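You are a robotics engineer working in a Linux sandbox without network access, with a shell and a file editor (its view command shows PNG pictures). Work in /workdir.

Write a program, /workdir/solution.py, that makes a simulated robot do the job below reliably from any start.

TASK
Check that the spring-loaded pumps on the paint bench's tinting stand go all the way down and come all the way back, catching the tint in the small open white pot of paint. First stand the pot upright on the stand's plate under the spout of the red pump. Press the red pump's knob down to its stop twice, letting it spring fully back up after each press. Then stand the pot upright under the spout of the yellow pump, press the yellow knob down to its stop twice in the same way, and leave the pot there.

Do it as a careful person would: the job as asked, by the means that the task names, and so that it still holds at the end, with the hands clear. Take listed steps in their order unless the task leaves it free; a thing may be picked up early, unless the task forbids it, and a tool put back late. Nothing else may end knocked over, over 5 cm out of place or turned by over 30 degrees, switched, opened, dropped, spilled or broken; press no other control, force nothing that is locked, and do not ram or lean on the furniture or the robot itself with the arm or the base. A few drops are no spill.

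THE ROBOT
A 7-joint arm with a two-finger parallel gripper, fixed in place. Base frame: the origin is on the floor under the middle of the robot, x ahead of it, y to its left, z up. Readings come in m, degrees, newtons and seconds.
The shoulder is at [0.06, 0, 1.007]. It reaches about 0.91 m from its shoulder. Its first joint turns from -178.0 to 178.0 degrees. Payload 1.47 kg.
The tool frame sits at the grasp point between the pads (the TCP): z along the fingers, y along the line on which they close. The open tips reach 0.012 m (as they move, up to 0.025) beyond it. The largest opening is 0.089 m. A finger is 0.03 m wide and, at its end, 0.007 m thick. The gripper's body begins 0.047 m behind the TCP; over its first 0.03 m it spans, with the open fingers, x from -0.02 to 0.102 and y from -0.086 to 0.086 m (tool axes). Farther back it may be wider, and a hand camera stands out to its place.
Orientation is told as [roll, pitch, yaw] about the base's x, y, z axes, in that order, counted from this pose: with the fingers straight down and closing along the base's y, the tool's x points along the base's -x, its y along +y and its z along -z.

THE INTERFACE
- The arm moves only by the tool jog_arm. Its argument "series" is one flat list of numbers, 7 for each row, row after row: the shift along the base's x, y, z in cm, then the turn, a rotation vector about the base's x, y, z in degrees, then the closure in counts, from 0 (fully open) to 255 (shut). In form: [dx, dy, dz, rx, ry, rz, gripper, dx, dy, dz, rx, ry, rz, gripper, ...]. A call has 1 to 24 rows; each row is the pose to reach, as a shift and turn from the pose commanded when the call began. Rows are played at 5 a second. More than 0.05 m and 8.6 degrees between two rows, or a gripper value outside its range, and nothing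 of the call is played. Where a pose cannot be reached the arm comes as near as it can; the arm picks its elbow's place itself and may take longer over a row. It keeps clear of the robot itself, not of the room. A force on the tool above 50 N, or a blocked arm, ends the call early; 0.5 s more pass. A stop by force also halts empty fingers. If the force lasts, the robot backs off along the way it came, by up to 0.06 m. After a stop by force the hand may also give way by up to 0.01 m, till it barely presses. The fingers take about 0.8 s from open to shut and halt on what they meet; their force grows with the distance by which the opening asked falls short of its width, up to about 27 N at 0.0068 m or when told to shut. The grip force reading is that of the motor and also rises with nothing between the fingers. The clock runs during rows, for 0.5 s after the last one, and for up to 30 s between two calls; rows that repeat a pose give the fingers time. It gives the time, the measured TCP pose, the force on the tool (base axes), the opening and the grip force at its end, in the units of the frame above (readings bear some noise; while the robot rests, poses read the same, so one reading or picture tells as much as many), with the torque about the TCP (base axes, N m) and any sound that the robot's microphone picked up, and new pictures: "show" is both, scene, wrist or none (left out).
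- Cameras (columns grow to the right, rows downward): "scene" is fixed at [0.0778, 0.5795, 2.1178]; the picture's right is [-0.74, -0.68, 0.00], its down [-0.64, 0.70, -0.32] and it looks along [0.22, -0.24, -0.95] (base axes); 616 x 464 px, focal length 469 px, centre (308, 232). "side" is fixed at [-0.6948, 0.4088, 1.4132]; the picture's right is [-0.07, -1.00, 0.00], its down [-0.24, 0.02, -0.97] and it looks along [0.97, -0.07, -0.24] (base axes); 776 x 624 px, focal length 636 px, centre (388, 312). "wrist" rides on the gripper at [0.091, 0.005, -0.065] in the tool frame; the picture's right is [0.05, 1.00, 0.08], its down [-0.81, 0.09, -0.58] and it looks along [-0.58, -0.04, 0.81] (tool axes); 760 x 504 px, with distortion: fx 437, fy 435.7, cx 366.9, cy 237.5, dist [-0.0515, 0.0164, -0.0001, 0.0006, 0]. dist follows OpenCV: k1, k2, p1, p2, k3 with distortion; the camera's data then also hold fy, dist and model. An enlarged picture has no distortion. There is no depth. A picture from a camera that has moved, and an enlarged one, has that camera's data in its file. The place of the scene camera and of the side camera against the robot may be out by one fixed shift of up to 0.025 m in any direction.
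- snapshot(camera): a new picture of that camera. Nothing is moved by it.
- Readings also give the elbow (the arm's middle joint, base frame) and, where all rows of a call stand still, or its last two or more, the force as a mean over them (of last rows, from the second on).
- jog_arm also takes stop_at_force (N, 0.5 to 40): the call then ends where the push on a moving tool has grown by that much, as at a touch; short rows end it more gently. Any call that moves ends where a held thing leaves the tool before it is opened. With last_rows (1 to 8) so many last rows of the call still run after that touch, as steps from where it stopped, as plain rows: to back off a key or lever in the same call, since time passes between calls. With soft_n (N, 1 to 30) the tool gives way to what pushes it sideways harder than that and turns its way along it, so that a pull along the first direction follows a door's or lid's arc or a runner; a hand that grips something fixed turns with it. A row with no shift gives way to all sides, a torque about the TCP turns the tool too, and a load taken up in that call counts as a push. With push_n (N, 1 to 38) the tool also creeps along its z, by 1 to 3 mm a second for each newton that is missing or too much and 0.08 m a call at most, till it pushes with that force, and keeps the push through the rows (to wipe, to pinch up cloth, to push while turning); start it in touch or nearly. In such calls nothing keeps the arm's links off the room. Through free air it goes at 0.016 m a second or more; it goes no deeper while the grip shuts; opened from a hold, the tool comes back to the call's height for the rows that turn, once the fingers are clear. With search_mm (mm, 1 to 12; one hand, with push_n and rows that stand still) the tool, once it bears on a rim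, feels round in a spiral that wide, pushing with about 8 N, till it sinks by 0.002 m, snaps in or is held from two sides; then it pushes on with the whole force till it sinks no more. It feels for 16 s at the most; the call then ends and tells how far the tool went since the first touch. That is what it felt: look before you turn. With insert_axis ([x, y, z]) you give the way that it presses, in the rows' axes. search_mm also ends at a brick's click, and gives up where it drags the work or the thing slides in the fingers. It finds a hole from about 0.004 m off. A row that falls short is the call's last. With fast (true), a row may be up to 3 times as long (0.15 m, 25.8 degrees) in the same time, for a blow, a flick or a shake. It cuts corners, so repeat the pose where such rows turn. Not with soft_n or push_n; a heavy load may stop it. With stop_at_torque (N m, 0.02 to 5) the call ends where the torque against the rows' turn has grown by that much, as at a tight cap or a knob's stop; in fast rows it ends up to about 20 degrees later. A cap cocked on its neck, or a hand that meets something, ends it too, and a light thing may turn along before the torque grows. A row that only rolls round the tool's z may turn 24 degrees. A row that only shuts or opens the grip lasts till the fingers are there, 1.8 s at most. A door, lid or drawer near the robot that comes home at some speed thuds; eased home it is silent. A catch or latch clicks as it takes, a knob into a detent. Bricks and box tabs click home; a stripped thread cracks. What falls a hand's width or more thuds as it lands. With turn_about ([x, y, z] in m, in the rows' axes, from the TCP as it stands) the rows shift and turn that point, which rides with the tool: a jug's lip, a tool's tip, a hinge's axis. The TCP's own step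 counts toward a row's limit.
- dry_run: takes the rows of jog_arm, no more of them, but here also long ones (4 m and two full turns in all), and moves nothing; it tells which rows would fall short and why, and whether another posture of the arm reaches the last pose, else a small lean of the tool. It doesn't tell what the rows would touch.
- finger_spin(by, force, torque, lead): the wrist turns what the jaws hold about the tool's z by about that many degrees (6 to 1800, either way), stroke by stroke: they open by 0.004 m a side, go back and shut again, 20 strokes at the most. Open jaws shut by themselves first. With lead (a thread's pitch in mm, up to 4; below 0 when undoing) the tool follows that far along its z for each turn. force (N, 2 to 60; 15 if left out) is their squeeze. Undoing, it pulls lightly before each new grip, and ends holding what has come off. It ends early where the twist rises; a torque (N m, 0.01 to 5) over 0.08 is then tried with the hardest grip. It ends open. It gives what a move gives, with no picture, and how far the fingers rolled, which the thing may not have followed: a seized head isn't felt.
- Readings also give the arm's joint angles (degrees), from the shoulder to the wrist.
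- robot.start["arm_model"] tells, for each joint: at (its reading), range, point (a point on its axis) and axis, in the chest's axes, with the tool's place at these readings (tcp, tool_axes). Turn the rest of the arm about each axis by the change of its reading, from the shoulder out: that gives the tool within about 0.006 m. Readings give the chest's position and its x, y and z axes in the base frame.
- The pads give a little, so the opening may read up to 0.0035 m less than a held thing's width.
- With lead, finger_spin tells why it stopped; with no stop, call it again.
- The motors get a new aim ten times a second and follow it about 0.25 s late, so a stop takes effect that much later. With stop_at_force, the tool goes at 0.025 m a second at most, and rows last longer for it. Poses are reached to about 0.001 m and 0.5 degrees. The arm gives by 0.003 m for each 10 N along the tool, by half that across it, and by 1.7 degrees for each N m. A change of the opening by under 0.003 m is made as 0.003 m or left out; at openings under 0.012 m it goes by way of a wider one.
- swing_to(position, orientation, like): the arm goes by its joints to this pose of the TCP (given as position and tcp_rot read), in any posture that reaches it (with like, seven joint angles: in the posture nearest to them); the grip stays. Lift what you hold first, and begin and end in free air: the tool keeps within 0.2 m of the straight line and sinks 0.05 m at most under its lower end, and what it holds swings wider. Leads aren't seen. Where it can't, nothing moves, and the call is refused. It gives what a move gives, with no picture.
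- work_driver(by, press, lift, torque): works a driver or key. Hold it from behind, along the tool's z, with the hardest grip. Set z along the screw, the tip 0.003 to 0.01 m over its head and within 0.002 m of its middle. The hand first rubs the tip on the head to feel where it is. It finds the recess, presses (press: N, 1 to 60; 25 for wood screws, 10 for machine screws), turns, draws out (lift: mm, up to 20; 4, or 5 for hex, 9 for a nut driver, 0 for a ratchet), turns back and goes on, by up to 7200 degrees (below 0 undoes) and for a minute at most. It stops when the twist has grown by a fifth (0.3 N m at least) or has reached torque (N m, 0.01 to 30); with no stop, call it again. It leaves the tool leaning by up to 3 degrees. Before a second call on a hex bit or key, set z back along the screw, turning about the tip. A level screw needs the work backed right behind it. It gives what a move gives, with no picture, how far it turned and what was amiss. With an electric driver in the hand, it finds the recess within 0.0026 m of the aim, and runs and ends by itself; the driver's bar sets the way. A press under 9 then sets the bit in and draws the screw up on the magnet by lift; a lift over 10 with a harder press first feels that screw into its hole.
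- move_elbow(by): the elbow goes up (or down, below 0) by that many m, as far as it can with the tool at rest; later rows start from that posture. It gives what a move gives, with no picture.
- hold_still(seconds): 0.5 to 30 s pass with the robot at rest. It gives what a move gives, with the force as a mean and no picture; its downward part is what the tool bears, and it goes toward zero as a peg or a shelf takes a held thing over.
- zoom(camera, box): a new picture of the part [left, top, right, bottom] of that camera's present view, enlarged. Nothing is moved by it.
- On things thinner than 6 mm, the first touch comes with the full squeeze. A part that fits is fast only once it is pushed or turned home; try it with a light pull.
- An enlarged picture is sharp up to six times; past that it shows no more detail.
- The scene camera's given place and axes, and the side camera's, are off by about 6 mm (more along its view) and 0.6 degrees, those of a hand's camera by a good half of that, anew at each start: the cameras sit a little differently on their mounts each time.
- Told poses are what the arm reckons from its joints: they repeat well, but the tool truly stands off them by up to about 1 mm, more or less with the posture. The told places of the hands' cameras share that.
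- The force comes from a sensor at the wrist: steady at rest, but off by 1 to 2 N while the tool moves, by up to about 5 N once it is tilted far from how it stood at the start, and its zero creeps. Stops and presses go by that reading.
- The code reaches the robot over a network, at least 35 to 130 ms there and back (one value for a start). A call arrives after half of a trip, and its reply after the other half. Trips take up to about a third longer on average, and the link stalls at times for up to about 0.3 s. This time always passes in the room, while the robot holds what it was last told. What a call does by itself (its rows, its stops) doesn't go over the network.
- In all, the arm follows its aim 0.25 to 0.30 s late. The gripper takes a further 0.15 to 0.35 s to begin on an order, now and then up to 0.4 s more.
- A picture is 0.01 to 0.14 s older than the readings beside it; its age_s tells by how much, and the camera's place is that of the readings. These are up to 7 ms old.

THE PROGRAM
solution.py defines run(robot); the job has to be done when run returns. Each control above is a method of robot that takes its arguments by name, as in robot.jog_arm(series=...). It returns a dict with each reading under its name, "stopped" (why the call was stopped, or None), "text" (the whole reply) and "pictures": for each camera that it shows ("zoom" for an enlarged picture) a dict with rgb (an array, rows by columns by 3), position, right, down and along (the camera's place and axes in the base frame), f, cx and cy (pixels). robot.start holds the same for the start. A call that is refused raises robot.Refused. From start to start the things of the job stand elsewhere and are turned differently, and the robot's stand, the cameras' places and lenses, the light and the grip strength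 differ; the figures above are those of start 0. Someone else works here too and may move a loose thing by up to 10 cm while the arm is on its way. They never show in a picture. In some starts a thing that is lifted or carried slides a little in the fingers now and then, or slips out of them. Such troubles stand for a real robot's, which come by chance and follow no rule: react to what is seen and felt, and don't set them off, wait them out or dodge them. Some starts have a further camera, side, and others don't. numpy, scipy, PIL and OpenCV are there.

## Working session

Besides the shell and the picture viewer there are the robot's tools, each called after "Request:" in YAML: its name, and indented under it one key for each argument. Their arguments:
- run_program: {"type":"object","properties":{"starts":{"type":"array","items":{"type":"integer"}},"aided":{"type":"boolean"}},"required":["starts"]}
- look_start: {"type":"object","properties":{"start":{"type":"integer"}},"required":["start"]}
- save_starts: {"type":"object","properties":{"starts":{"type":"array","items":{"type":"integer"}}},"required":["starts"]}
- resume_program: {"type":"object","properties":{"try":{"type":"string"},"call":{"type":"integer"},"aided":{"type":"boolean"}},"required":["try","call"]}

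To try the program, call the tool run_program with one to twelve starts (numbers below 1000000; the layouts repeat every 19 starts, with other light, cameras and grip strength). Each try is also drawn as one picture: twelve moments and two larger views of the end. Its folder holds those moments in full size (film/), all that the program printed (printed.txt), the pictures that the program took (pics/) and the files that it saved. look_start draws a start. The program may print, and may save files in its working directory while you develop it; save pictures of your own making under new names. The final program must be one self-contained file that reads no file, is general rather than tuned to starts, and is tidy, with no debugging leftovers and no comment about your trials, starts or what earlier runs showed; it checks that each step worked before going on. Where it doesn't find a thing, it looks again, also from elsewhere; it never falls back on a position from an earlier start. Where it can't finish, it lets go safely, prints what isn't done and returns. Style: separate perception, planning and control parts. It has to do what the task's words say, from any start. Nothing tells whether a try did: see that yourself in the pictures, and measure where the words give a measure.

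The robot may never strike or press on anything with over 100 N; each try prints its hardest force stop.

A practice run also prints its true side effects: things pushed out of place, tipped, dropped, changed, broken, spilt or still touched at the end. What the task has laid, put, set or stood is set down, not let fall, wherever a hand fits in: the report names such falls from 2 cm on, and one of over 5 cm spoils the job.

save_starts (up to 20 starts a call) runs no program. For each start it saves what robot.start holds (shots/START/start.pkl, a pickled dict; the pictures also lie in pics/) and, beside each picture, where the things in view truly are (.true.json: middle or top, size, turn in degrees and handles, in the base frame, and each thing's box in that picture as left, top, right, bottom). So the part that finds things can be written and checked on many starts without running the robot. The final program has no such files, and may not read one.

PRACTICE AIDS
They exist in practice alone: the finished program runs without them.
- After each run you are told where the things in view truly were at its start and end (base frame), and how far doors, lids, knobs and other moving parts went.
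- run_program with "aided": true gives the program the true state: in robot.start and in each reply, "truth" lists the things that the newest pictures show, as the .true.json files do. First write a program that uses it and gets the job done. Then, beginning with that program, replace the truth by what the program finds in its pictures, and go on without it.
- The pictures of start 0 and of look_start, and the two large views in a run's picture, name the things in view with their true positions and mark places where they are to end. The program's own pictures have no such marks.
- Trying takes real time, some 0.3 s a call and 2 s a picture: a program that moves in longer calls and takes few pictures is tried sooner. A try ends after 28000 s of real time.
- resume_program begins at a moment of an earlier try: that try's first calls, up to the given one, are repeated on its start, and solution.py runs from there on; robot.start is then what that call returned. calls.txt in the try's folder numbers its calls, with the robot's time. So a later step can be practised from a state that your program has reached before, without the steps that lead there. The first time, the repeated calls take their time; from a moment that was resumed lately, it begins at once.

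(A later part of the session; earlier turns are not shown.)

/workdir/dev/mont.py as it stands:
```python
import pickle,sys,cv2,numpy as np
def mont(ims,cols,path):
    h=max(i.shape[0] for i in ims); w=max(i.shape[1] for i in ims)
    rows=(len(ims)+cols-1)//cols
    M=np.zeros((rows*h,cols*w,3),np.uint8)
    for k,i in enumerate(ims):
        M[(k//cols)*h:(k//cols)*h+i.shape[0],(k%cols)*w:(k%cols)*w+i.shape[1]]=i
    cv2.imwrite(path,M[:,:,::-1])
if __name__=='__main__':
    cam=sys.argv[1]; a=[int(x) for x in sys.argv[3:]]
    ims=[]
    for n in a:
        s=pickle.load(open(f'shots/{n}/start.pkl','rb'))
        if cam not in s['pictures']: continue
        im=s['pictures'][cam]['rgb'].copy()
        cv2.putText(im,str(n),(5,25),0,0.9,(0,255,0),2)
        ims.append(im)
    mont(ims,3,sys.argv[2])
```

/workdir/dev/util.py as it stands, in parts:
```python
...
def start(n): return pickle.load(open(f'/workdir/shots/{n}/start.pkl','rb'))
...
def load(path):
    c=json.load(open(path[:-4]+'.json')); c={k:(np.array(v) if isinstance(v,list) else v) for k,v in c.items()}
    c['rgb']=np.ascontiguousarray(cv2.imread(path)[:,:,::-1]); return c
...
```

View /workdir/dev/a.png

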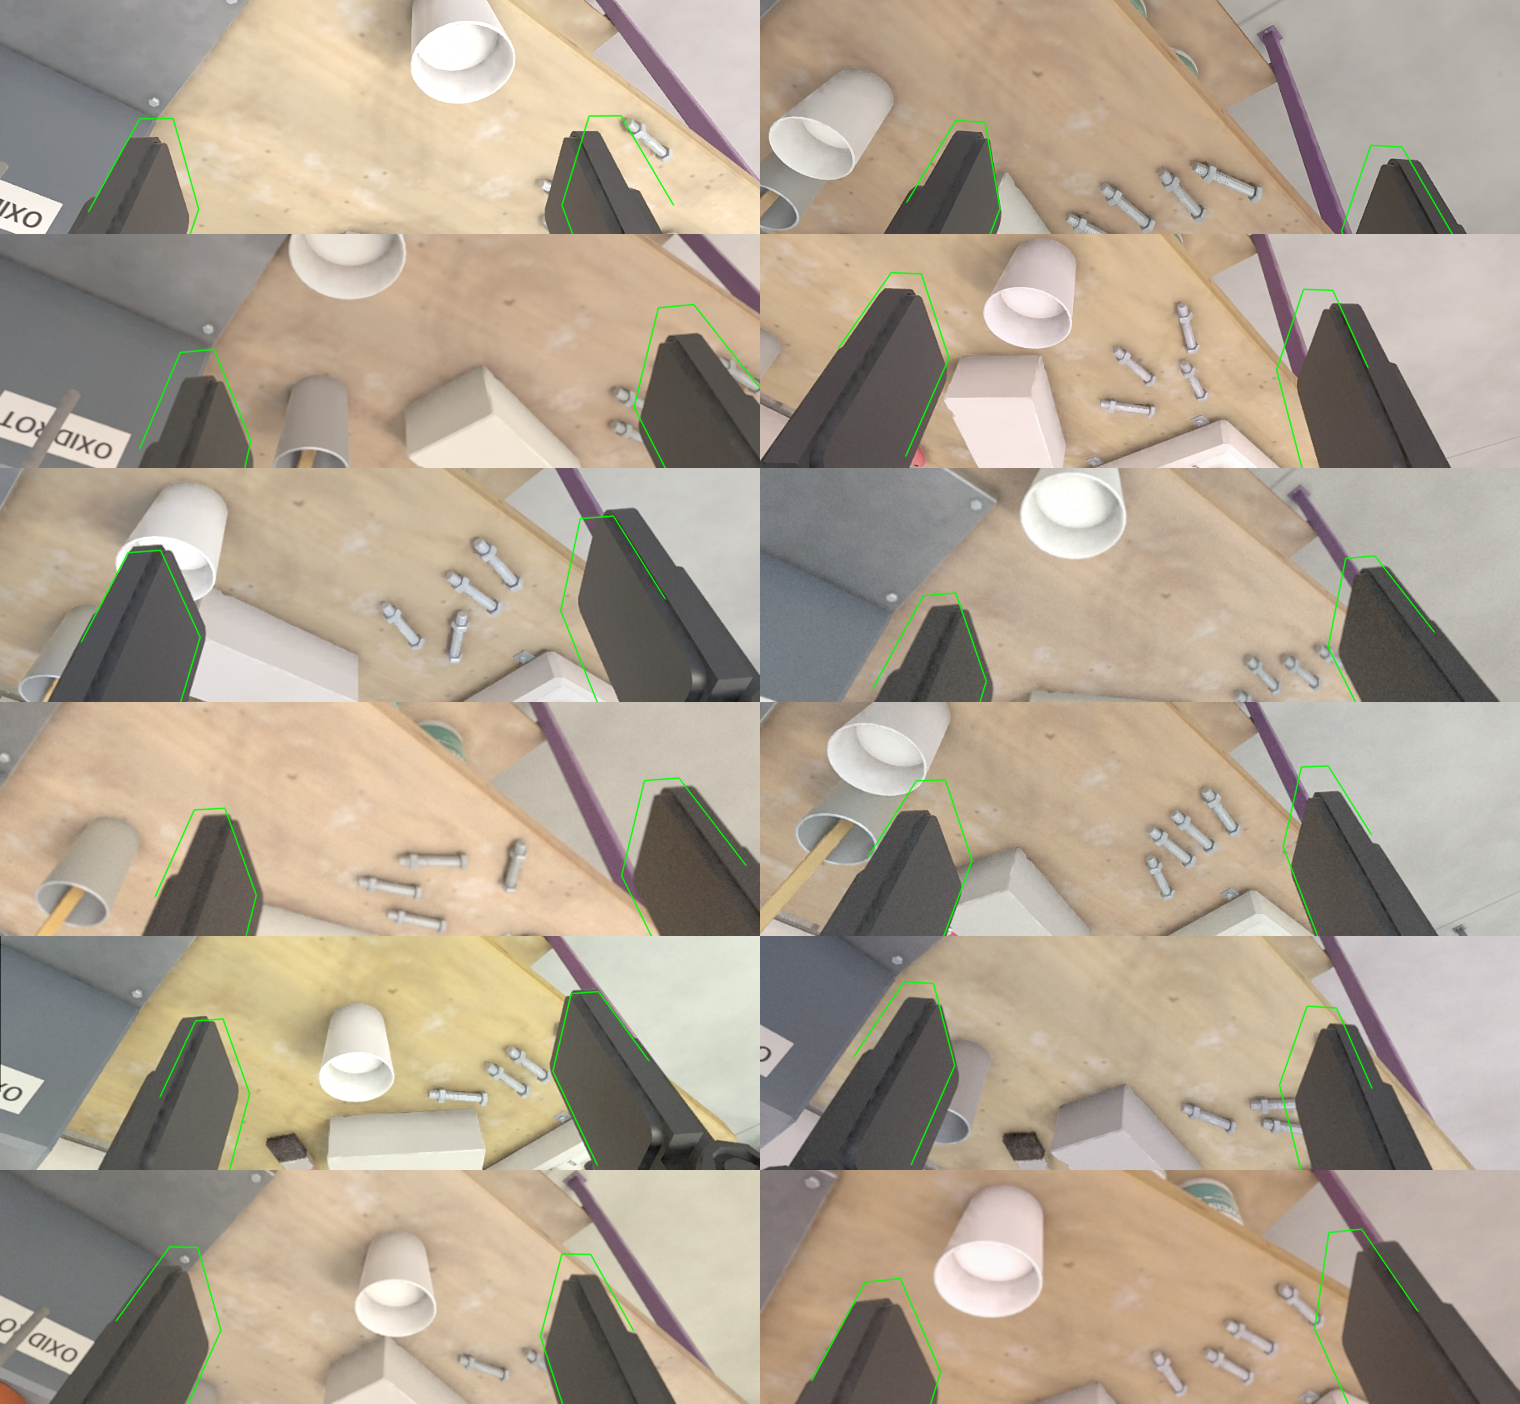

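View /workdir/dev/b.png

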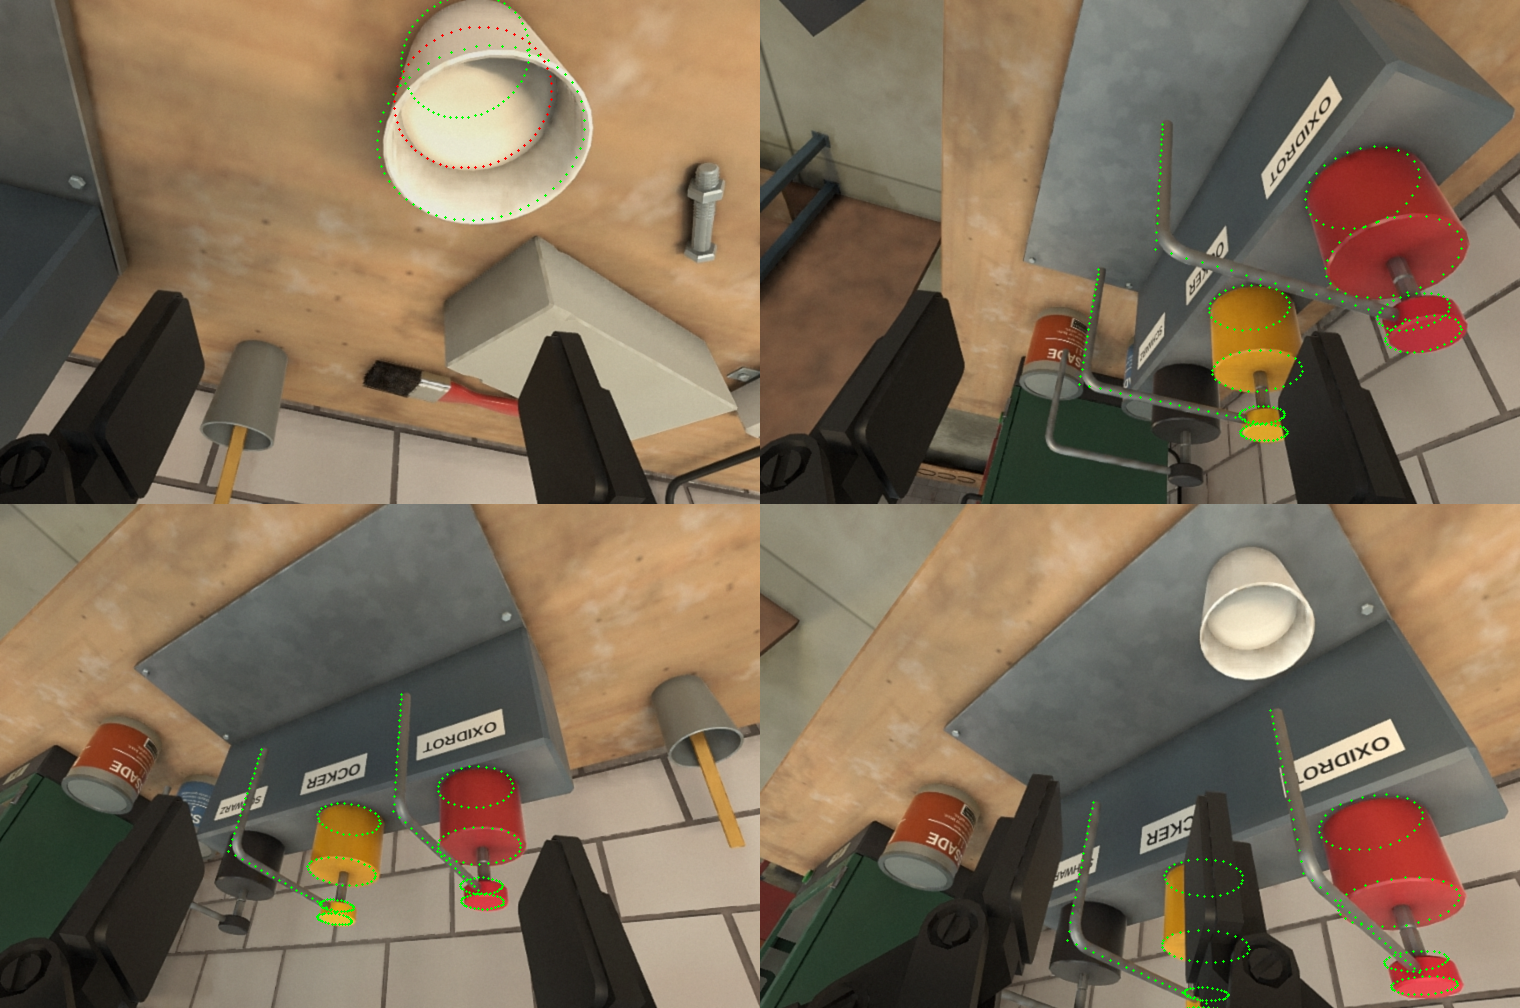

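```bash
cd /workdir; cat > solution.py <<'E'
import numpy as np, pickle
from scipy.spatial.transform import Rotation as Rot
np.set_printoptions(precision=4,suppress=True,linewidth=200)
UP=np.array([0,0,1.]); R0=np.diag([-1.,1,-1]); SH=np.array([.06,0,1.007])
def rot(ax,a): return Rot.from_euler(ax,a,degrees=True).as_matrix()
def rz(a): return rot('z',a)
def tool(head,lean=0,side=0,roll=0):
    return rz(head)@rot('x',side)@rot('y',-lean)@R0@rz(roll)
def bearing(p): return np.degrees(np.arctan2(p[1],p[0]-.06))
REC=[]
class Arm:
    def __init__(s,r):
        s.r=r; s.o=r.start; s.g=0; s.T={}
        c=r.start['pictures']['wrist']
        s.cp=s.R.T@(c['position']-s.p); s.cR=s.R.T@np.array([c['right'],c['down'],c['along']]).T
        s.log('start')
    @property
    def p(s): return np.array(s.o['position'])
    @property
    def R(s): return Rot.from_euler('xyz',s.o['tcp_rot'],degrees=True).as_matrix()@R0
    def log(s,tag):
        o=s.o; s.T.update({t['name']:t for t in o.get('truth',[])}); T=s.T; pot=T.get('tinting pot',{})
        print(tag,o['t'],o['stopped'],o['position'],'F',o.get('mean force',o['contact_force']),'T',o['wrist_torque'],'w',o['width'],o['grasp_force'],'q',[int(a) for a in o['joint angles']],'pot',pot.get('centre'),pot.get('tilt'),[t['now'] for t in T.values() if 'now' in t],[ (k,o[k]) for k in o if 'sound' in k or 'heard' in k])
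        if o.get('pictures'): REC.append((tag,o,dict(T)))
    def swing(s,p,R):
        s.o=s.r.swing_to(position=list(map(float,p)),orientation=list(map(float,Rot.from_matrix(R@R0).as_euler('xyz',degrees=True))),like=[float(bearing(p)),-30,0,80,0,60,0]); s.log('swing')
    def go(s,p,R=None,v=.15,g=None,tag='go',**k):
        R=s.R if R is None else R
        if g is not None: s.g=g
        d=np.array(p)-s.p; w=Rot.from_matrix(R@s.R.T).as_rotvec(degrees=True)
        n=max(2,int(np.ceil(max(np.linalg.norm(d)/(v*.2),np.linalg.norm(w)/8)*1.5)))
        if n>24:
            s.go(s.p+d/2,Rot.from_rotvec(w/2,degrees=True).as_matrix()@s.R,v); return s.go(p,R,v,tag=tag,**k)
        u=np.arange(1,n+1)/n; u=3*u*u-2*u**3
        ser=[float(x) for a in u for x in [*(d*a*100),*(w*a),s.g]]
        if np.linalg.norm(d)>.02:
            o=s.r.dry_run(series=ser)
            if o.get('would fall short') and 'row' in o['would fall short'] and 'no row' not in o['would fall short']: print(tag,o['text']); raise RuntimeError('short')
            s.dry={k:v for k,v in o.items() if k!='truth'}
        s.o=s.r.jog_arm(series=ser,**k); s.log(tag)
        if np.linalg.norm(s.p-p)>.003: print('   off by',s.p-p)
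    def grip(s,g,tag='grip',**k):
        s.g=g; s.o=s.r.jog_arm(series=[0,0,0,0,0,0,g]*3,**k); s.log(tag)
    def aim(s,target,head,lean,dist,roll,off=8):
        R=tool(head,lean,0,roll)
        d=R@s.cR@[0,-np.sin(np.radians(off)),np.cos(np.radians(off))]
        return target-d*dist-R@s.cp,R
def run(robot):
    try: main(robot)
    except RuntimeError as e: print('FAILED',e)
    pickle.dump(REC,open('rec.pkl','wb'))
def main(robot):
    A=Arm(robot); T=A.T
    kr=np.array(T['red tint pump']['handles'][0]); ky=np.array(T['yellow tint pump']['handles'][0])
    gr=np.array(T['red tint stand']['top']); gy=np.array(T['yellow tint stand']['top'])
    yaw=np.degrees(np.arctan2(*(ky-kr)[1::-1])); S=rz(yaw); fw=yaw+90
    W=lambda *a: gr+S@np.array(a)
    A.go(A.p+[-.03,0,.08])
    mid=W(.085,.10,.26)
    A.swing(*A.aim(mid,fw+20,65,.36,180)); A.go(A.p,show='wrist',tag='survey1'); print(A.dry)
    A.go(W(.05,-.12,.41),tool(fw-90,0,25))
    A.go(*A.aim(mid,fw-35,32,.40,0),show='wrist',tag='survey2')
    LEAN=35
    def grasp(rim,h):
        R=tool(h,LEAN,5)
        c=rim+rz(h)@[0,-.041,-.010]
        return c-R[:,2]*.012,R
    getrim=lambda: np.array(T['tinting pot']['centre'])+[0,0,.045]
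    for goal,knob in ((gr,kr),(gy,ky)):
        rim=getrim(); h=bearing(rim)-30
        A.go(*A.aim(rim-UP*.03,h,20,.34,0),g=150,show='wrist',tag='pot1')
        rim=getrim(); h=bearing(rim)-30
        p,R=grasp(rim,h)
        A.go(p+UP*.05+rz(h)@[-.05,0,0],tool(h,25,5),show='wrist',tag='pot2')
        rim=getrim(); p,R=grasp(rim,h)
        A.go(p+UP*.042+rz(h)@[-.012,0,0],R,show='wrist',tag='pot3')
        if np.linalg.norm(getrim()-rim)>.003:
            print('MOVED'); rim=getrim(); p,R=grasp(rim,h)
            A.go(p+UP*.042+rz(h)@[-.012,0,0],R,show='wrist',tag='pot3')
        A.go(p,R,stop_at_force=5)
        A.grip(255,show='wrist',tag='gripped')
        h2=bearing(goal)-30
        p2,R2=grasp(goal+UP*.09,h2)
        A.go([*p[:2],p2[2]+.015],R,v=.05); A.grip(255,tag='lifted')
        A.go(p2+UP*.015+S@[-.06,-.04,0],R2,v=.1,show='wrist',tag='carry')
        A.go(p2+UP*.015,R2,v=.06,show='wrist',tag='over')
        A.go(p2-UP*.01,R2,v=.012,stop_at_force=2,tag='down'); A.grip(255)
        A.grip(150,tag='released',show='wrist')
        A.go(A.p+UP*.042+rz(h2)@[-.012,0,0],R2,v=.05)
        A.go(*A.aim(goal+UP*.06,h2,20,.34,0),show='wrist',tag='placed')
        A.go(goal+S@[0,-.13,.39],tool(fw-90,0,25),g=255)
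        hk=bearing(knob)
        A.go(*A.aim(goal+UP*.07,hk,45,.42,180,4),show='both',tag='check')
        Rp=tool(hk,45,0,180)
        pp=knob-Rp@[-.014,0,.0215]
        ready=pp+UP*.03+rz(hk)@[-.05,0,0]
        A.go(ready,Rp,show='wrist',tag='ready')
        for k in range(2):
            A.go(pp+UP*.02,Rp)
            A.go(pp+UP*.006,Rp)
            f0=A.o['contact_force'][2]
            if k==0:
                last=None;n=0
                for i in range(25):
                    A.o=robot.jog_arm(series=[0,0,-.25,0,0,0,255]*3); A.log('press')
                    if T[('red' if knob is kr else 'yellow')+' tint pump']['now']>=.0129: n+=1
                    if A.o['contact_force'][2]>38 or n>=3: break
            else:
                A.go(pp-UP*.035,Rp,v=.012,stop_at_force=35,tag='press2'); A.grip(255,show='wrist',tag='bottom'); A.grip(255)
            A.go(pp+UP*.03,Rp,v=.03)
            A.go(ready,Rp,show='wrist',tag='ready')
        A.go(goal+S@[0,-.13,.39],tool(fw-90,0,25))
E
```

```text
(no output)
```

Request:
run_program:
  starts: [10,12,3]
  aided: true

```text
start 10: the program ran to its end; ended at 218 s after 157 calls; force stops 0; side effects: none; picture: runs/006_start10/film.png
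truly, at the start (base frame, m): tinting pot middle [0.361, -0.258, 0.92], turned -104.0 degrees; red tint stand top [0.414, -0.399, 0.89], turned -139.0 degrees; red tint pump middle [0.488, -0.483, 1.18], slid to -0.0 (shut 0.0, open 0.013); yellow tint stand top [0.286, -0.511, 0.89], turned -139.0 degrees; yellow tint pump middle [0.36, -0.595, 1.18], slid to -0.0 (shut 0.0, open 0.013)
truly, at the end (base frame, m): tinting pot middle [0.285, -0.508, 0.935], turned -122.0 degrees; red tint stand top [0.414, -0.399, 0.89], turned -139.0 degrees; red tint pump middle [0.488, -0.483, 1.18], slid to -0.0 (shut 0.0, open 0.013); yellow tint stand top [0.286, -0.511, 0.89], turned -139.0 degrees; yellow tint pump middle [0.36, -0.595, 1.18], slid to -0.0 (shut 0.0, open 0.013); black tint pump middle [0.232, -0.707, 1.18], slid to -0.0 (shut 0.0, open 0.013)
truly, parts that move: red tint pump slides from 0 (shut) to 13 (open) mm: -0 at the start, -0 to 13 on the way, -0 at the end; yellow tint pump slides from 0 (shut) to 13 (open) mm: -0 at the start, -0 to 13 on the way, -0 at the end; black tint pump slides from 0 (shut) to 13 (open) mm: -0 at the start, -0 to -0 on the way, -0 at the end
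q [-84, 15, 26, 81, -12, 36, 7] pot [0.285, -0.508, 0.935] 0 [-0.0, 0.013, -0.0] []
press 190.8 None [0.3871, -0.6247, 1.2142] F [0.32, -4.15, 32.04] T [-0.36, -0.13, 0.04] w 0.0 20.0 q [-84, 15, 26, 81, -12, 36, 7] pot [0.285, -0.508, 0.935] 0 [-0.0, 0.013, -0.0] []
go 194.0 None [0.3886, -0.6274, 1.2255] F [-0.6, -1.1, 7.1] T [-0.02, 0.0, 0.04] w 0.0 20.1 q [-80, 21, 25, 67, -13, 51, 6] pot [0.285, -0.508, 0.935] 0 [-0.0, 0.0029, -0.0] []
   off by [ 0.0001 -0.0011 -0.0296]
ready 195.4 None [0.366, -0.5822, 1.2493] F [0.2, -0.2, 0.0] T [0.0, 0.02, 0.01] w 0.0 20.1 q [-86, 7, 26, 82, -5, 46, 2] pot [0.285, -0.508, 0.935] 0 [-0.0, -0.0, -0.0] []
   off by [ 0.0007 -0.0002 -0.0058]
go 196.8 None [0.3884, -0.6268, 1.2453] F [-0.1, -0.4, 0.1] T [0.03, -0.01, 0.03] w 0.0 19.5 q [-80, 19, 24, 68, -12, 49, 6] pot [0.285, -0.508, 0.935] 0 [-0.0, -0.0, -0.0] []
go 197.9 None [0.3879, -0.6263, 1.2314] F [0.3, 0.0, 0.0] T [-0.01, 0.03, -0.02] w 0.0 20.4 q [-83, 18, 28, 72, -13, 46, 7] pot [0.285, -0.508, 0.935] 0 [-0.0, -0.0, -0.0] []
go 201.4 None [0.3881, -0.6253, 1.2224] F [0.0, -2.3, 11.8] T [-0.08, -0.02, 0.02] w 0.0 19.7 q [-84, 17, 27, 76, -13, 42, 7] pot [0.285, -0.508, 0.935] 0 [-0.0, 0.0053, -0.0] []
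   off by [-0.0001  0.001   0.0116]
press2 206.9 stopped in row 21: the arm was blocked (hand on something outside); the commanded pose is now the measured one [0.388, -0.624, 1.2234] F [1.5, -3.5, 8.4] T [-0.3, -0.05, -0.06] w 0.0 20.1 q [-83, 15, 26, 79, -13, 38, 7] pot [0.285, -0.508, 0.935] 0 [-0.0, 0.004, -0.0] []
   off by [-0.0005  0.0023  0.0333]
bottom 208.2 None [0.388, -0.624, 1.2236] F [-1.01, 0.56, 8.81] T [-0.07, -0.05, 0.03] w 0.0 20.2 q [-83, 15, 26, 79, -13, 38, 7] pot [0.285, -0.508, 0.935] 0 [-0.0, 0.004, -0.0] []
grip 209.5 None [0.388, -0.624, 1.2236] F [-0.99, 0.71, 8.79] T [-0.08, -0.06, 0.04] w 0.0 20.3 q [-83, 15, 26, 79, -13, 38, 7] pot [0.285, -0.508, 0.935] 0 [-0.0, 0.004, -0.0] []
go 212.0 None [0.3893, -0.6282, 1.2452] F [0.2, -0.2, 0.2] T [0.02, 0.02, 0.0] w 0.0 20.1 q [-81, 21, 26, 65, -13, 51, 6] pot [0.285, -0.508, 0.935] 0 [-0.0, -0.0, -0.0] []
   off by [ 0.0008 -0.0019 -0.0099]
ready 213.5 None [0.3649, -0.5808, 1.255] F [0.3, 0.2, 0.4] T [0.01, 0.04, -0.01] w 0.0 19.9 q [-86, 7, 26, 82, -5, 46, 3] pot [0.285, -0.508, 0.935] 0 [-0.0, -0.0, -0.0] []
go 218.3 None [0.2006, -0.4135, 1.2807] F [0.3, -0.5, -0.3] T [0.03, 0.03, 0.01] w 0.0 20.0 q [-91, -16, 10, 89, 16, 85, -120] pot [0.285, -0.508, 0.935] 0 [-0.0, -0.0, -0.0] []

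start 12: the program crashed; ended at 2 s after 3 calls; force stops 0; side effects: none; picture: runs/006_start12/film.png
truly, at the start (base frame, m): tinting pot middle [0.172, 0.323, 0.918], turned 177.0 degrees; red tint stand top [0.328, 0.374, 0.888], turned -48.0 degrees; red tint pump middle [0.412, 0.449, 1.178], slid to -0.0 (shut 0.0, open 0.013); yellow tint stand top [0.441, 0.247, 0.888], turned -48.0 degrees; yellow tint pump middle [0.525, 0.322, 1.178], slid to -0.0 (shut 0.0, open 0.013); black tint pump middle [0.638, 0.195, 1.178], slid to -0.0 (shut 0.0, open 0.013)
truly, at the end (base frame, m): tinting pot middle [0.172, 0.323, 0.918], turned 177.0 degrees; red tint stand top [0.328, 0.374, 0.888], turned -48.0 degrees; red tint pump middle [0.412, 0.449, 1.178], slid to -0.0 (shut 0.0, open 0.013); yellow tint stand top [0.441, 0.247, 0.888], turned -48.0 degrees; yellow tint pump middle [0.525, 0.322, 1.178], slid to -0.0 (shut 0.0, open 0.013); black tint pump middle [0.638, 0.195, 1.178], slid to -0.0 (shut 0.0, open 0.013)
truly, parts that move: red tint pump slides from 0 (shut) to 13 (open) mm: -0 at the start, -0 to -0 on the way, -0 at the end; yellow tint pump slides from 0 (shut) to 13 (open) mm: -0 at the start, -0 to -0 on the way, -0 at the end; black tint pump slides from 0 (shut) to 13 (open) mm: -0 at the start, -0 to -0 on the way, -0 at the end
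start 0.0 None [0.3203, 0.0595, 1.2297] F [0.0, 0.0, 0.0] T [0.0, 0.0, 0.0] w 0.0888 0.1 q [60, -36, -23, 99, -15, 113, -145] pot [0.172, 0.323, 0.918] 0 [-0.0, -0.0, -0.0] []
go 1.8 None [0.29, 0.0595, 1.3095] F [0.0, -0.2, -0.1] T [0.02, 0.0, 0.01] w 0.0888 0.1 q [60, -28, -21, 78, -12, 127, -146] pot [0.172, 0.323, 0.918] 0 [-0.0, -0.0, -0.0] []
Traceback (most recent call last):
  File "solution.py", line 49, in run
    try: main(robot)
         ~~~~^^^^^^^
  File "solution.py", line 60, in main
    A.swing(*A.aim(mid,fw+20,65,.36,180)); A.go(A.p,show='wrist',tag='survey1'); print(A.dry)
    ~~~~~~~^^^^^^^^^^^^^^^^^^^^^^^^^^^^^^
  File "solution.py", line 26, in swing
    s.o=s.r.swing_to(position=list(map(float,p)),orientation=list(map(float,Rot.from_matrix(R@R0).as_euler('xyz',degrees=True))),like=[float(bearing(p)),-30,0,80,0,60,0]); s.log('swing')
        ~~~~~~~~~~~~^^^^^^^^^^^^^^^^^^^^^^^^^^^^^^^^^^^^^^^^^^^^^^^^^^^^^^^^^^^^^^^^^^^^^^^^^^^^^^^^^^^^^^^^^^^^^^^^^^^^^^^^^^^^^^^^^^^^^^^^^^^^^^^^^^^^^^^^^^^^^^^^^^^^^^
Refused: it found no way there; nothing moved

start 3: the program ran to its end; ended at 196 s after 149 calls; force stops 0; side effects: none; picture: runs/006_start3/film.png
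truly, at the start (base frame, m): tinting pot middle [0.61, -0.326, 0.923], turned 131.0 degrees; red tint stand top [0.377, -0.396, 0.893], turned -140.0 degrees; red tint pump middle [0.449, -0.483, 1.183], slid to -0.0 (shut 0.0, open 0.013); yellow tint stand top [0.247, -0.505, 0.893], turned -140.0 degrees; yellow tint pump middle [0.319, -0.592, 1.183], slid to -0.0 (shut 0.0, open 0.013)
truly, at the end (base frame, m): tinting pot middle [0.246, -0.503, 0.938], turned 101.0 degrees; red tint stand top [0.377, -0.396, 0.893], turned -140.0 degrees; red tint pump middle [0.449, -0.483, 1.183], slid to -0.0 (shut 0.0, open 0.013); yellow tint stand top [0.247, -0.505, 0.893], turned -140.0 degrees; yellow tint pump middle [0.319, -0.592, 1.183], slid to -0.0 (shut 0.0, open 0.013); black tint pump middle [0.188, -0.701, 1.183], slid to -0.0 (shut 0.0, open 0.013)
truly, parts that move: red tint pump slides from 0 (shut) to 13 (open) mm: -0 at the start, -0 to 13 on the way, -0 at the end; yellow tint pump slides from 0 (shut) to 13 (open) mm: -0 at the start, -0 to 13 on the way, -0 at the end; black tint pump slides from 0 (shut) to 13 (open) mm: -0 at the start, -0 to -0 on the way, -0 at the end
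-0.44, 28.87] T [-0.23, -0.06, 0.0] w 0.0 22.0 q [60, -20, -112, 84, -33, 41, 19] pot [0.246, -0.503, 0.938] 0 [-0.0, 0.013, -0.0] []
press 170.6 None [0.3459, -0.6214, 1.2171] F [-2.65, -0.69, 32.03] T [-0.26, -0.07, 0.0] w 0.0 21.9 q [59, -20, -112, 85, -33, 40, 19] pot [0.246, -0.503, 0.938] 0 [-0.0, 0.013, -0.0] []
go 173.4 None [0.3473, -0.6242, 1.2305] F [-1.2, 0.9, 2.1] T [-0.04, 0.0, -0.01] w 0.0 21.8 q [68, -25, -115, 73, -34, 54, 17] pot [0.246, -0.503, 0.938] 0 [-0.0, 0.0007, -0.0] []
   off by [ 0.0005 -0.001  -0.0276]
ready 174.6 None [0.3263, -0.5785, 1.257] F [-1.0, -0.1, -1.1] T [-0.09, -0.15, 0.09] w 0.0 22.8 q [45, -11, -102, 85, -17, 47, 10] pot [0.246, -0.503, 0.938] 0 [-0.0, -0.0, -0.0] []
go 175.9 None [0.3465, -0.6235, 1.2483] F [-0.4, 0.2, -0.3] T [-0.04, -0.05, 0.02] w 0.0 22.9 q [67, -24, -114, 73, -33, 52, 16] pot [0.246, -0.503, 0.938] 0 [-0.0, -0.0, -0.0] []
go 177.0 None [0.3465, -0.6223, 1.2339] F [-0.2, 0.2, -0.3] T [-0.04, -0.03, -0.01] w 0.0 22.6 q [64, -22, -113, 77, -32, 48, 17] pot [0.246, -0.503, 0.938] 0 [-0.0, -0.0, -0.0] []
go 180.2 None [0.3468, -0.6225, 1.2244] F [-0.9, 0.5, 12.1] T [-0.14, -0.06, 0.0] w 0.0 21.8 q [62, -22, -113, 80, -33, 45, 18] pot [0.246, -0.503, 0.938] 0 [-0.0, 0.006, -0.0] []
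   off by [0.0002 0.0002 0.0109]
press2 184.9 None [0.3465, -0.6217, 1.2172] F [-3.2, 0.9, 38.5] T [-0.28, -0.06, 0.0] w 0.0 22.1 q [60, -21, -112, 84, -33, 41, 19] pot [0.246, -0.503, 0.938] 0 [-0.0, 0.013, -0.0] []
   off by [-0.0003  0.0015  0.0241]
bottom 186.1 None [0.3466, -0.6217, 1.2172] F [-3.26, 0.95, 38.5] T [-0.29, -0.07, -0.01] w 0.0 22.0 q [60, -21, -112, 84, -33, 41, 19] pot [0.246, -0.503, 0.938] 0 [-0.0, 0.013, -0.0] []
grip 187.3 None [0.3466, -0.6217, 1.2172] F [-3.26, 0.93, 38.5] T [-0.29, -0.06, -0.01] w 0.0 22.0 q [60, -21, -112, 84, -33, 41, 19] pot [0.246, -0.503, 0.938] 0 [-0.0, 0.013, -0.0] []
go 190.1 None [0.3473, -0.6243, 1.2284] F [-0.5, 0.8, 5.9] T [-0.05, -0.06, 0.01] w 0.0 22.0 q [67, -25, -114, 73, -34, 54, 17] pot [0.246, -0.503, 0.938] 0 [-0.0, 0.0027, -0.0] []
   off by [ 0.0005 -0.0011 -0.0297]
ready 191.4 None [0.3249, -0.5789, 1.2522] F [-0.2, 0.3, -0.3] T [-0.04, -0.04, -0.01] w 0.0 22.4 q [44, -10, -102, 86, -17, 47, 9] pot [0.246, -0.503, 0.938] 0 [-0.0, -0.0, -0.0] []
   off by [-0.001  -0.0011 -0.0059]
go 196.0 None [0.165, -0.4049, 1.284] F [-0.3, 0.2, -0.3] T [-0.02, -0.05, 0.0] w 0.0 22.6 q [7, -42, -43, 89, -34, 95, -85] pot [0.246, -0.503, 0.938] 0 [-0.0, -0.0, -0.0] []
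```

```bash
cd /workdir; head -66 runs/006_start10/printed.txt | sed -E 's/ T \[[^]]*\]//; s/, /,/g; s/None//; s/\[\]$//; s/-0\.0,/0,/g' | cut -c1-210 ; echo; head -6 runs/006_start3/printed.txt | cut -c1-200; grep MOVED runs/006*/printed.txt; ls runs/006_start3
```

```text
start 0.0  [0.3256,0.0327,1.2295] F [0.0,0.0,0.0] w 0.0888 0.0 q [60,-38,-26,99,-17,114,-148] pot [0.361,-0.258,0.92] 0 [0,-0.0] 
go 1.8  [0.295,0.0326,1.31] F [0.2,-0.2,0.1] w 0.0888 0.1 q [61,-30,-24,78,-14,128,-149] pot [0.361,-0.258,0.92] 0 [0,-0.0] 
swing 4.9  [0.2082,-0.4423,1.3054] F [-0.1,1.1,-0.8] w 0.0888 0.1 q [-53,-28,-26,112,44,55,-66] pot [0.361,-0.258,0.92] 0 [0,0,-0.0] 
survey1 6.0  [0.2092,-0.4427,1.3052] F [0.15,0.43,-0.73] w 0.0888 0.1 q [-53,-28,-26,112,44,55,-66] pot [0.361,-0.258,0.92] 0 [0,0,-0.0] 
{'stopped': ,'text': 'every row is in reach','every row is in reach': '','pictures': {}}
go 10.1  [0.2974,-0.3418,1.3003] F [0.2,-0.3,-0.1] w 0.0888 0.0 q [-44,-20,-8,89,-1,85,-94] pot [0.361,-0.258,0.92] 0 [0,0,-0.0] 
survey2 13.3  [0.4176,-0.3152,1.3759] F [-0.2,0.0,0.0] w 0.0888 0.1 q [-30,7,4,46,-27,105,-135] pot [0.361,-0.258,0.92] 0 [0,0,-0.0] 
pot1 17.1  [0.3414,-0.1353,1.1564] F [0.0,-0.2,0.3] w 0.0372 0.0 q [-26,-40,7,125,-10,83,-128] pot [0.361,-0.258,0.92] 0 [0,0,-0.0] 
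pot2 19.8  [0.3022,-0.2185,1.0148] F [0.1,-0.3,0.5] w 0.0372 0.1 q [-20,-51,-13,156,-28,54,-126] pot [0.361,-0.258,0.92] 0 [0,0,-0.0] 
pot3 21.0  [0.3151,-0.2544,1.0066] F [0.0,0.0,0.2] w 0.0372 0.0 q [-22,-48,-15,159,-41,42,-118] pot [0.361,-0.258,0.92] 0 [0,0,-0.0] 
go 23.5  [0.3191,-0.2656,0.9645] F [0.2,-0.8,0.3] w 0.0372 0.1 q [-26,-41,-17,162,-48,31,-114] pot [0.361,-0.258,0.92] 0 [0,0,-0.0] 
gripped 25.4  [0.32,-0.2658,0.9655] F [-0.08,-0.19,0.44] w 0.0088 25.8 q [-26,-41,-17,162,-48,31,-114] pot [0.359,-0.256,0.921] 1 [0,0,-0.0] 
go 27.2  [0.3187,-0.2649,0.9943] F [0.0,-0.1,-3.5] w 0.0088 26.2 q [-23,-44,-16,159,-44,37,-117] pot [0.358,-0.255,0.949] 1 [0,0,-0.0] 
lifted 28.5  [0.3188,-0.2649,0.9945] F [0.1,-0.02,-3.38] w 0.0088 25.4 q [-23,-44,-16,159,-44,37,-117] pot [0.358,-0.255,0.949] 1 [0,0,-0.0] 
carry 30.9  [0.3904,-0.3306,0.9949] F [0.0,0.2,-3.1] w 0.0088 25.8 q [-23,-19,-16,142,-44,32,-107] pot [0.431,-0.326,0.95] 1 [0,0,-0.0] 
over 33.8  [0.3713,-0.4015,0.9948] F [0.0,0.0,-2.9] w 0.0088 26.4 q [-24,-12,-25,136,-40,26,-118] pot [0.412,-0.397,0.95] 1 [0,0,-0.0] 
down 36.8 stopped in row 11: the force on the tool changed by as much as was asked; the commanded pose now lies on the row's line,as far along as the tool got [0.3714,-0.4006,0.9807] F [0.1,0.2,-2.0] w 0.0088 2
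   off by [-0.0002  0.0001  0.0109]
grip 38.1  [0.3717,-0.4004,0.9807] F [-0.03,-0.1,-3.11] w 0.0088 25.7 q [-25,-11,-24,137,-42,24,-116] pot [0.412,-0.396,0.936] 0 [0,0,-0.0] 
released 40.0  [0.3717,-0.4004,0.9807] F [-0.05,0.0,-0.42] w 0.0368 0.0 q [-25,-11,-24,137,-42,24,-116] pot [0.412,-0.396,0.935] 0 [0,0,-0.0] 
go 42.2  [0.3693,-0.3886,1.0225] F [-0.1,0.1,-0.4] w 0.0368 0.1 q [-23,-17,-23,135,-39,32,-119] pot [0.412,-0.396,0.935] 0 [0,0,-0.0] 
placed 45.0  [0.4114,-0.2754,1.1717] F [0.0,-0.5,-0.1] w 0.0368 0.0 q [-13,-16,-14,104,-20,78,-126] pot [0.412,-0.396,0.935] 0 [0,0,-0.0] 
go 48.3  [0.328,-0.3016,1.2802] F [0.1,-0.2,-0.1] w 0.0 20.9 q [-23,-25,-15,96,-10,83,-81] pot [0.412,-0.396,0.935] 0 [0,0,-0.0] 
check 53.2  [0.2914,-0.3029,1.2477] F [0.2,0.0,-0.2] w 0.0 20.8 q [-22,-49,-17,127,-23,56,14] pot [0.412,-0.396,0.935] 0 [0,0,-0.0] 
ready 56.7  [0.4811,-0.4786,1.2551] F [0.1,0.2,-0.2] w 0.0 21.0 q [-13,3,-37,87,3,45,-2] pot [0.412,-0.396,0.935] 0 [0,0,-0.0] 
go 58.1  [0.5168,-0.5142,1.2449] F [0.1,-0.1,-0.3] w 0.0 20.6 q [-19,16,-36,74,14,47,-7] pot [0.412,-0.396,0.935] 0 [0,0,-0.0] 
go 59.2  [0.5152,-0.5149,1.2311] F [0.1,-0.1,0.2] w 0.0 20.9 q [-18,14,-36,78,14,44,-7] pot [0.412,-0.396,0.935] 0 [0,0,-0.0] 
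press 60.5  [0.5149,-0.5152,1.229] F [-0.18,-0.13,0.0] w 0.0 21.7 q [-18,14,-36,79,14,44,-7] pot [0.412,-0.396,0.935] 0 [0,0,-0.0] 
press 61.8  [0.5147,-0.5153,1.2279] F [0.0,-0.43,2.28] w 0.0 20.0 q [-18,14,-36,79,14,43,-7] pot [0.412,-0.396,0.935] 0 [0.0005,0,-0.0] 
press 63.0  [0.5145,-0.5153,1.2271] F [0.25,-0.61,4.12] w 0.0 20.2 q [-18,14,-36,80,14,42,-7] pot [0.412,-0.396,0.935] 0 [0.0011,0,-0.0] 
press 64.3  [0.5147,-0.515,1.226] F [0.73,-0.85,6.08] w 0.0 20.3 q [-17,14,-36,80,14,42,-7] pot [0.412,-0.396,0.935] 0 [0.0019,0,-0.0] 
press 65.6  [0.5144,-0.515,1.2256] F [1.16,-1.27,7.39] w 0.0 20.1 q [-17,14,-36,81,14,41,-7] pot [0.412,-0.396,0.935] 0 [0.0026,0,-0.0] 
press 66.9  [0.5145,-0.5149,1.2251] F [1.38,-1.4,8.69] w 0.0 19.8 q [-17,13,-36,81,14,41,-7] pot [0.412,-0.396,0.935] 0 [0.0031,0,-0.0] 
press 68.2  [0.5143,-0.5148,1.224] F [1.91,-1.71,10.23] w 0.0 20.0 q [-17,13,-36,82,13,40,-7] pot [0.412,-0.396,0.935] 0 [0.0039,0,-0.0] 
press 69.4  [0.5144,-0.5148,1.2233] F [0.36,-0.11,11.95] w 0.0 19.4 q [-17,13,-36,82,13,40,-7] pot [0.412,-0.396,0.935] 0 [0.0047,0,-0.0] 
press 70.7  [0.5144,-0.5149,1.2226] F [0.67,-0.33,13.23] w 0.0 20.3 q [-17,13,-36,82,13,40,-7] pot [0.412,-0.396,0.935] 0 [0.0053,0,-0.0] 
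press 72.0  [0.5143,-0.5148,1.2217] F [0.85,-0.47,14.8] w 0.0 19.5 q [-17,13,-36,83,13,39,-7] pot [0.412,-0.396,0.935] 0 [0.006,0,-0.0] 
press 73.3  [0.5142,-0.5149,1.2211] F [0.97,-0.59,16.58] w 0.0 20.3 q [-17,13,-36,83,13,39,-7] pot [0.412,-0.396,0.935] 0 [0.0066,0,-0.0] 
press 74.5  [0.5141,-0.5147,1.22] F [1.33,-0.97,18.56] w 0.0 20.0 q [-17,13,-36,83,13,38,-7] pot [0.412,-0.396,0.935] 0 [0.0075,0,-0.0] 
press 75.8  [0.5141,-0.5144,1.2193] F [1.87,-1.08,20.21] w 0.0 20.1 q [-17,12,-36,84,13,38,-7] pot [0.412,-0.396,0.935] 0 [0.0083,0,-0.0] 
press 77.1  [0.514,-0.5146,1.2188] F [1.71,-0.68,21.45] w 0.0 19.8 q [-17,12,-36,84,13,37,-7] pot [0.412,-0.396,0.935] 0 [0.0089,0,-0.0] 
press 78.4  [0.5139,-0.5144,1.218] F [1.74,-0.81,23.06] w 0.0 20.1 q [-17,12,-36,85,13,37,-7] pot [0.412,-0.396,0.935] 0 [0.0095,0,-0.0] 
press 79.7  [0.5138,-0.5145,1.2171] F [2.21,-1.17,24.8] w 0.0 19.9 q [-16,12,-36,85,13,36,-7] pot [0.412,-0.396,0.935] 0 [0.0104,0,-0.0] 
press 80.9  [0.5138,-0.5144,1.2162] F [2.51,-1.03,26.79] w 0.0 19.8 q [-16,12,-36,86,13,36,-7] pot [0.412,-0.396,0.935] 0 [0.0112,0,-0.0] 
press 82.2  [0.5137,-0.5144,1.2157] F [2.36,-0.93,27.93] w 0.0 19.7 q [-16,12,-36,86,13,35,-8] pot [0.412,-0.396,0.935] 0 [0.0117,0,-0.0] 
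press 83.5  [0.5136,-0.5141,1.2148] F [2.68,-0.78,29.47] w 0.0 20.2 q [-16,12,-36,86,13,35,-8] pot [0.412,-0.396,0.935] 0 [0.0124,0,-0.0] 
press 84.8  [0.5135,-0.514,1.2143] F [3.2,-1.19,31.36] w 0.0 20.0 q [-16,11,-36,87,13,35,-8] pot [0.412,-0.396,0.935] 0 [0.013,0,-0.0] 
press 86.1  [0.5134,-0.514,1.2143] F [3.49,-1.31,33.81] w 0.0 19.5 q [-16,11,-36,87,13,34,-8] pot [0.412,-0.396,0.935] 0 [0.013,0,-0.0] 
press 87.9 stopped in row 3: the arm was blocked (hand on something outside); the commanded pose is now the measured one [0.513,-0.5136,1.2242] F [3.57,-1.4,35.42] w 0.0 19.5 q [-16,11,-36,87,13,33,-7] pot [0.4
press 89.2  [0.5126,-0.5138,1.2229] F [-0.33,1.86,11.2] w 0.0 20.5 q [-16,10,-36,87,13,33,-8] pot [0.412,-0.396,0.935] 0 [0.0044,0,-0.0] 
press 90.4  [0.5127,-0.5134,1.2224] F [0.71,0.24,12.73] w 0.0 19.8 q [-16,10,-36,88,13,33,-7] pot [0.412,-0.396,0.935] 0 [0.0051,0,-0.0] 
press 91.7  [0.5127,-0.5136,1.2212] F [0.4,1.69,14.46] w 0.0 20.1 q [-16,10,-36,88,13,32,-8] pot [0.412,-0.396,0.935] 0 [0.0058,0,-0.0] 
go 94.4  [0.5171,-0.5161,1.24] F [-0.2,-0.1,-0.1] w 0.0 21.2 q [-20,17,-35,73,15,49,-7] pot [0.412,-0.396,0.935] 0 [0,0,-0.0] 
   off by [ 0.0016 -0.0011 -0.0151]
ready 95.8  [0.4816,-0.4772,1.2544] F [0.2,0.1,-0.5] w 0.0 20.8 q [-13,3,-36,86,3,45,-2] pot [0.412,-0.396,0.935] 0 [0,0,-0.0] 
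go 97.2  [0.5157,-0.5152,1.2453] F [-0.1,0.1,-0.3] w 0.0 21.4 q [-19,15,-36,74,14,47,-7] pot [0.412,-0.396,0.935] 0 [0,0,-0.0] 
go 98.3  [0.5155,-0.5155,1.2317] F [0.1,-0.1,-0.1] w 0.0 21.0 q [-18,15,-36,78,14,44,-7] pot [0.412,-0.396,0.935] 0 [0,0,-0.0] 
go 101.9  [0.5151,-0.5149,1.2235] F [0.0,-0.4,11.7] w 0.0 20.0 q [-17,13,-36,81,14,41,-8] pot [0.412,-0.396,0.935] 0 [0.0046,0,-0.0] 
   off by [-0.0004  0.0004  0.0126]
press2 107.4 stopped in row 21: the arm was blocked (hand on something outside); the commanded pose is now the measured one [0.5137,-0.5141,1.2244] F [-1.5,2.2,9.4] w 0.0 20.2 q [-17,12,-35,85,13,36,-8] pot [0.
   off by [-0.0018  0.0009  0.0343]
bottom 108.7  [0.5138,-0.5141,1.2239] F [-0.82,0.59,9.91] w 0.0 20.6 q [-17,12,-35,85,13,36,-8] pot [0.412,-0.396,0.935] 0 [0.0038,0,-0.0] 
grip 110.0  [0.5138,-0.5141,1.2239] F [-0.82,0.58,9.9] w 0.0 19.6 q [-17,12,-35,85,13,36,-8] pot [0.412,-0.396,0.935] 0 [0.0038,0,-0.0] 
go 112.4  [0.5163,-0.5154,1.2455] F [0.0,0.0,-0.1] w 0.0 21.2 q [-20,17,-35,72,15,49,-8] pot [0.412,-0.396,0.935] 0 [0,0,-0.0] 
   off by [ 0.0008 -0.0004 -0.0096]
ready 114.0  [0.4831,-0.4781,1.2539] F [-0.1,0.4,-0.4] w 0.0 20.8 q [-13,3,-36,86,3,45,-1] pot [0.412,-0.396,0.935] 0 [0,0,-0.0] 

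start 0.0 None [0.3253, 0.0309, 1.2292] F [0.0, 0.0, 0.0] T [0.0, 0.0, 0.0] w 0.0888 0.1 q [60, -38, -26, 99, -17, 114, -148] pot [0.61, -0.326, 0.923] 0 [-0.0, -0.0] []
go 1.7 None [0.2953, 0.0305, 1.3093] F [0.1, 0.0, -0.1] T [0.01, 0.01, 0.0] w 0.0888 0.0 q [60, -30, -24, 78, -15, 128, -149] pot [0.61, -0.326, 0.923] 0 [-0.0, -0.0] []
swing 4.5 None [0.1575, -0.4227, 1.2876] F [-0.5, -0.2, -0.7] T [-0.01, -0.12, 0.06] w 0.0888 0.0 q [-45, -39, -35, 119, 32, 53, -62] pot [0.61, -0.326, 0.923] 0 [-0.0, -0.0, -0.0] []
survey1 5.5 None [0.1578, -0.4226, 1.2879] F [-0.08, 0.05, -0.11] T [0.0, -0.03, -0.01] w 0.0888 0.1 q [-45, -39, -35, 118, 31, 53, -62] pot [0.61, -0.326, 0.923] 0 [-0.0, -0.0, -0.0] []
{'stopped': None, 'text': 'every row is in reach', 'every row is in reach': '', 'pictures': {}}
go 9.4 None [0.2624, -0.335, 1.3031] F [0.0, 0.0, -0.2] T [0.0, -0.01, 0.0] w 0.0888 0.1 q [-33, -25, -17, 92, -6, 87, -92] pot [0.61, -0.326, 0.923] 0 [-0.0, -0.0, -0.0] []
calls.txt
film
film.png
pics
printed.txt
rec.pkl
solution.py
```

```bash
cd /workdir; cat > dev/rec.py <<'E'
import sys,pickle,cv2
sys.path.insert(0,'/workdir/dev')
from mont import mont
rec=pickle.load(open(sys.argv[1]+'/rec.pkl','rb')); ims=[]
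print([(i,r[0]) for i,r in enumerate(rec)])
for i in map(int,sys.argv[2:]):
    tag,o,T=rec[i]
    im=cv2.resize(o['pictures']['wrist']['rgb'],None,fx=.65,fy=.65,interpolation=cv2.INTER_AREA); cv2.putText(im,f'{i} {tag}',(5,18),0,.55,(0,255,0),2); ims.append(im)
mont(ims,3,'/workdir/dev/a.png')
E
python3 dev/rec.py runs/006_start3 1 2 3 4 5 10 11 12 14 15 23 24
python3 - <<'E'
import sys,os; sys.path.insert(0,'dev')
from util import *
for n in range(19): print(n,start(n)['joint angles'])
E
```

```text
[(0, 'start'), (1, 'survey1'), (2, 'survey2'), (3, 'pot1'), (4, 'pot2'), (5, 'pot3'), (6, 'gripped'), (7, 'carry'), (8, 'over'), (9, 'released'), (10, 'placed'), (11, 'check'), (12, 'ready'), (13, 'ready'), (14, 'bottom'), (15, 'ready'), (16, 'pot1'), (17, 'pot2'), (18, 'pot3'), (19, 'gripped'), (20, 'carry'), (21, 'over'), (22, 'released'), (23, 'placed'), (24, 'check'), (25, 'ready'), (26, 'ready'), (27, 'bottom'), (28, 'ready')]
0 [53.4, -33.7, -18.7, 100.1, -11.1, 111.8, -146.5]
1 [50.8, -38.2, -26.5, 99.5, -17.5, 114.6, -158.2]
2 [66.2, -45.6, -31.7, 98.2, -25.8, 120.1, -150.8]
3 [60.1, -38.0, -26.3, 99.5, -17.4, 114.5, -148.5]
4 [-34.5, -32.9, 15.3, 100.3, 9.0, 111.1, 161.5]
5 [51.0, -35.0, -21.4, 99.9, -13.2, 112.6, -151.7]
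6 [77.4, -46.9, -32.2, 97.9, -26.9, 121.1, -140.6]
7 [78.1, -45.6, -31.9, 98.1, -25.4, 119.9, -138.9]
8 [60.9, -36.3, -23.8, 99.8, -15.1, 113.4, -144.8]
9 [-95.8, -49.4, 32.5, 97.3, 29.4, 123.5, 124.0]
10 [60.5, -38.0, -26.3, 99.5, -17.4, 114.4, -148.2]
11 [50.0, -35.0, -21.7, 99.9, -13.3, 112.6, -153.2]
12 [60.3, -36.3, -23.9, 99.7, -15.2, 113.4, -145.6]
13 [-95.9, -49.4, 32.6, 97.4, 29.2, 123.4, 124.0]
14 [-96.3, -48.9, 32.5, 97.4, 29.0, 123.1, 123.3]
15 [84.1, -52.8, -32.5, 96.6, -32.4, 126.6, -137.7]
16 [-34.7, -32.7, 15.5, 100.3, 8.9, 111.2, 161.7]
17 [65.5, -35.7, -22.9, 99.8, -14.3, 113.1, -139.2]
18 [67.5, -46.4, -31.9, 98.0, -26.4, 120.8, -150.0]
```

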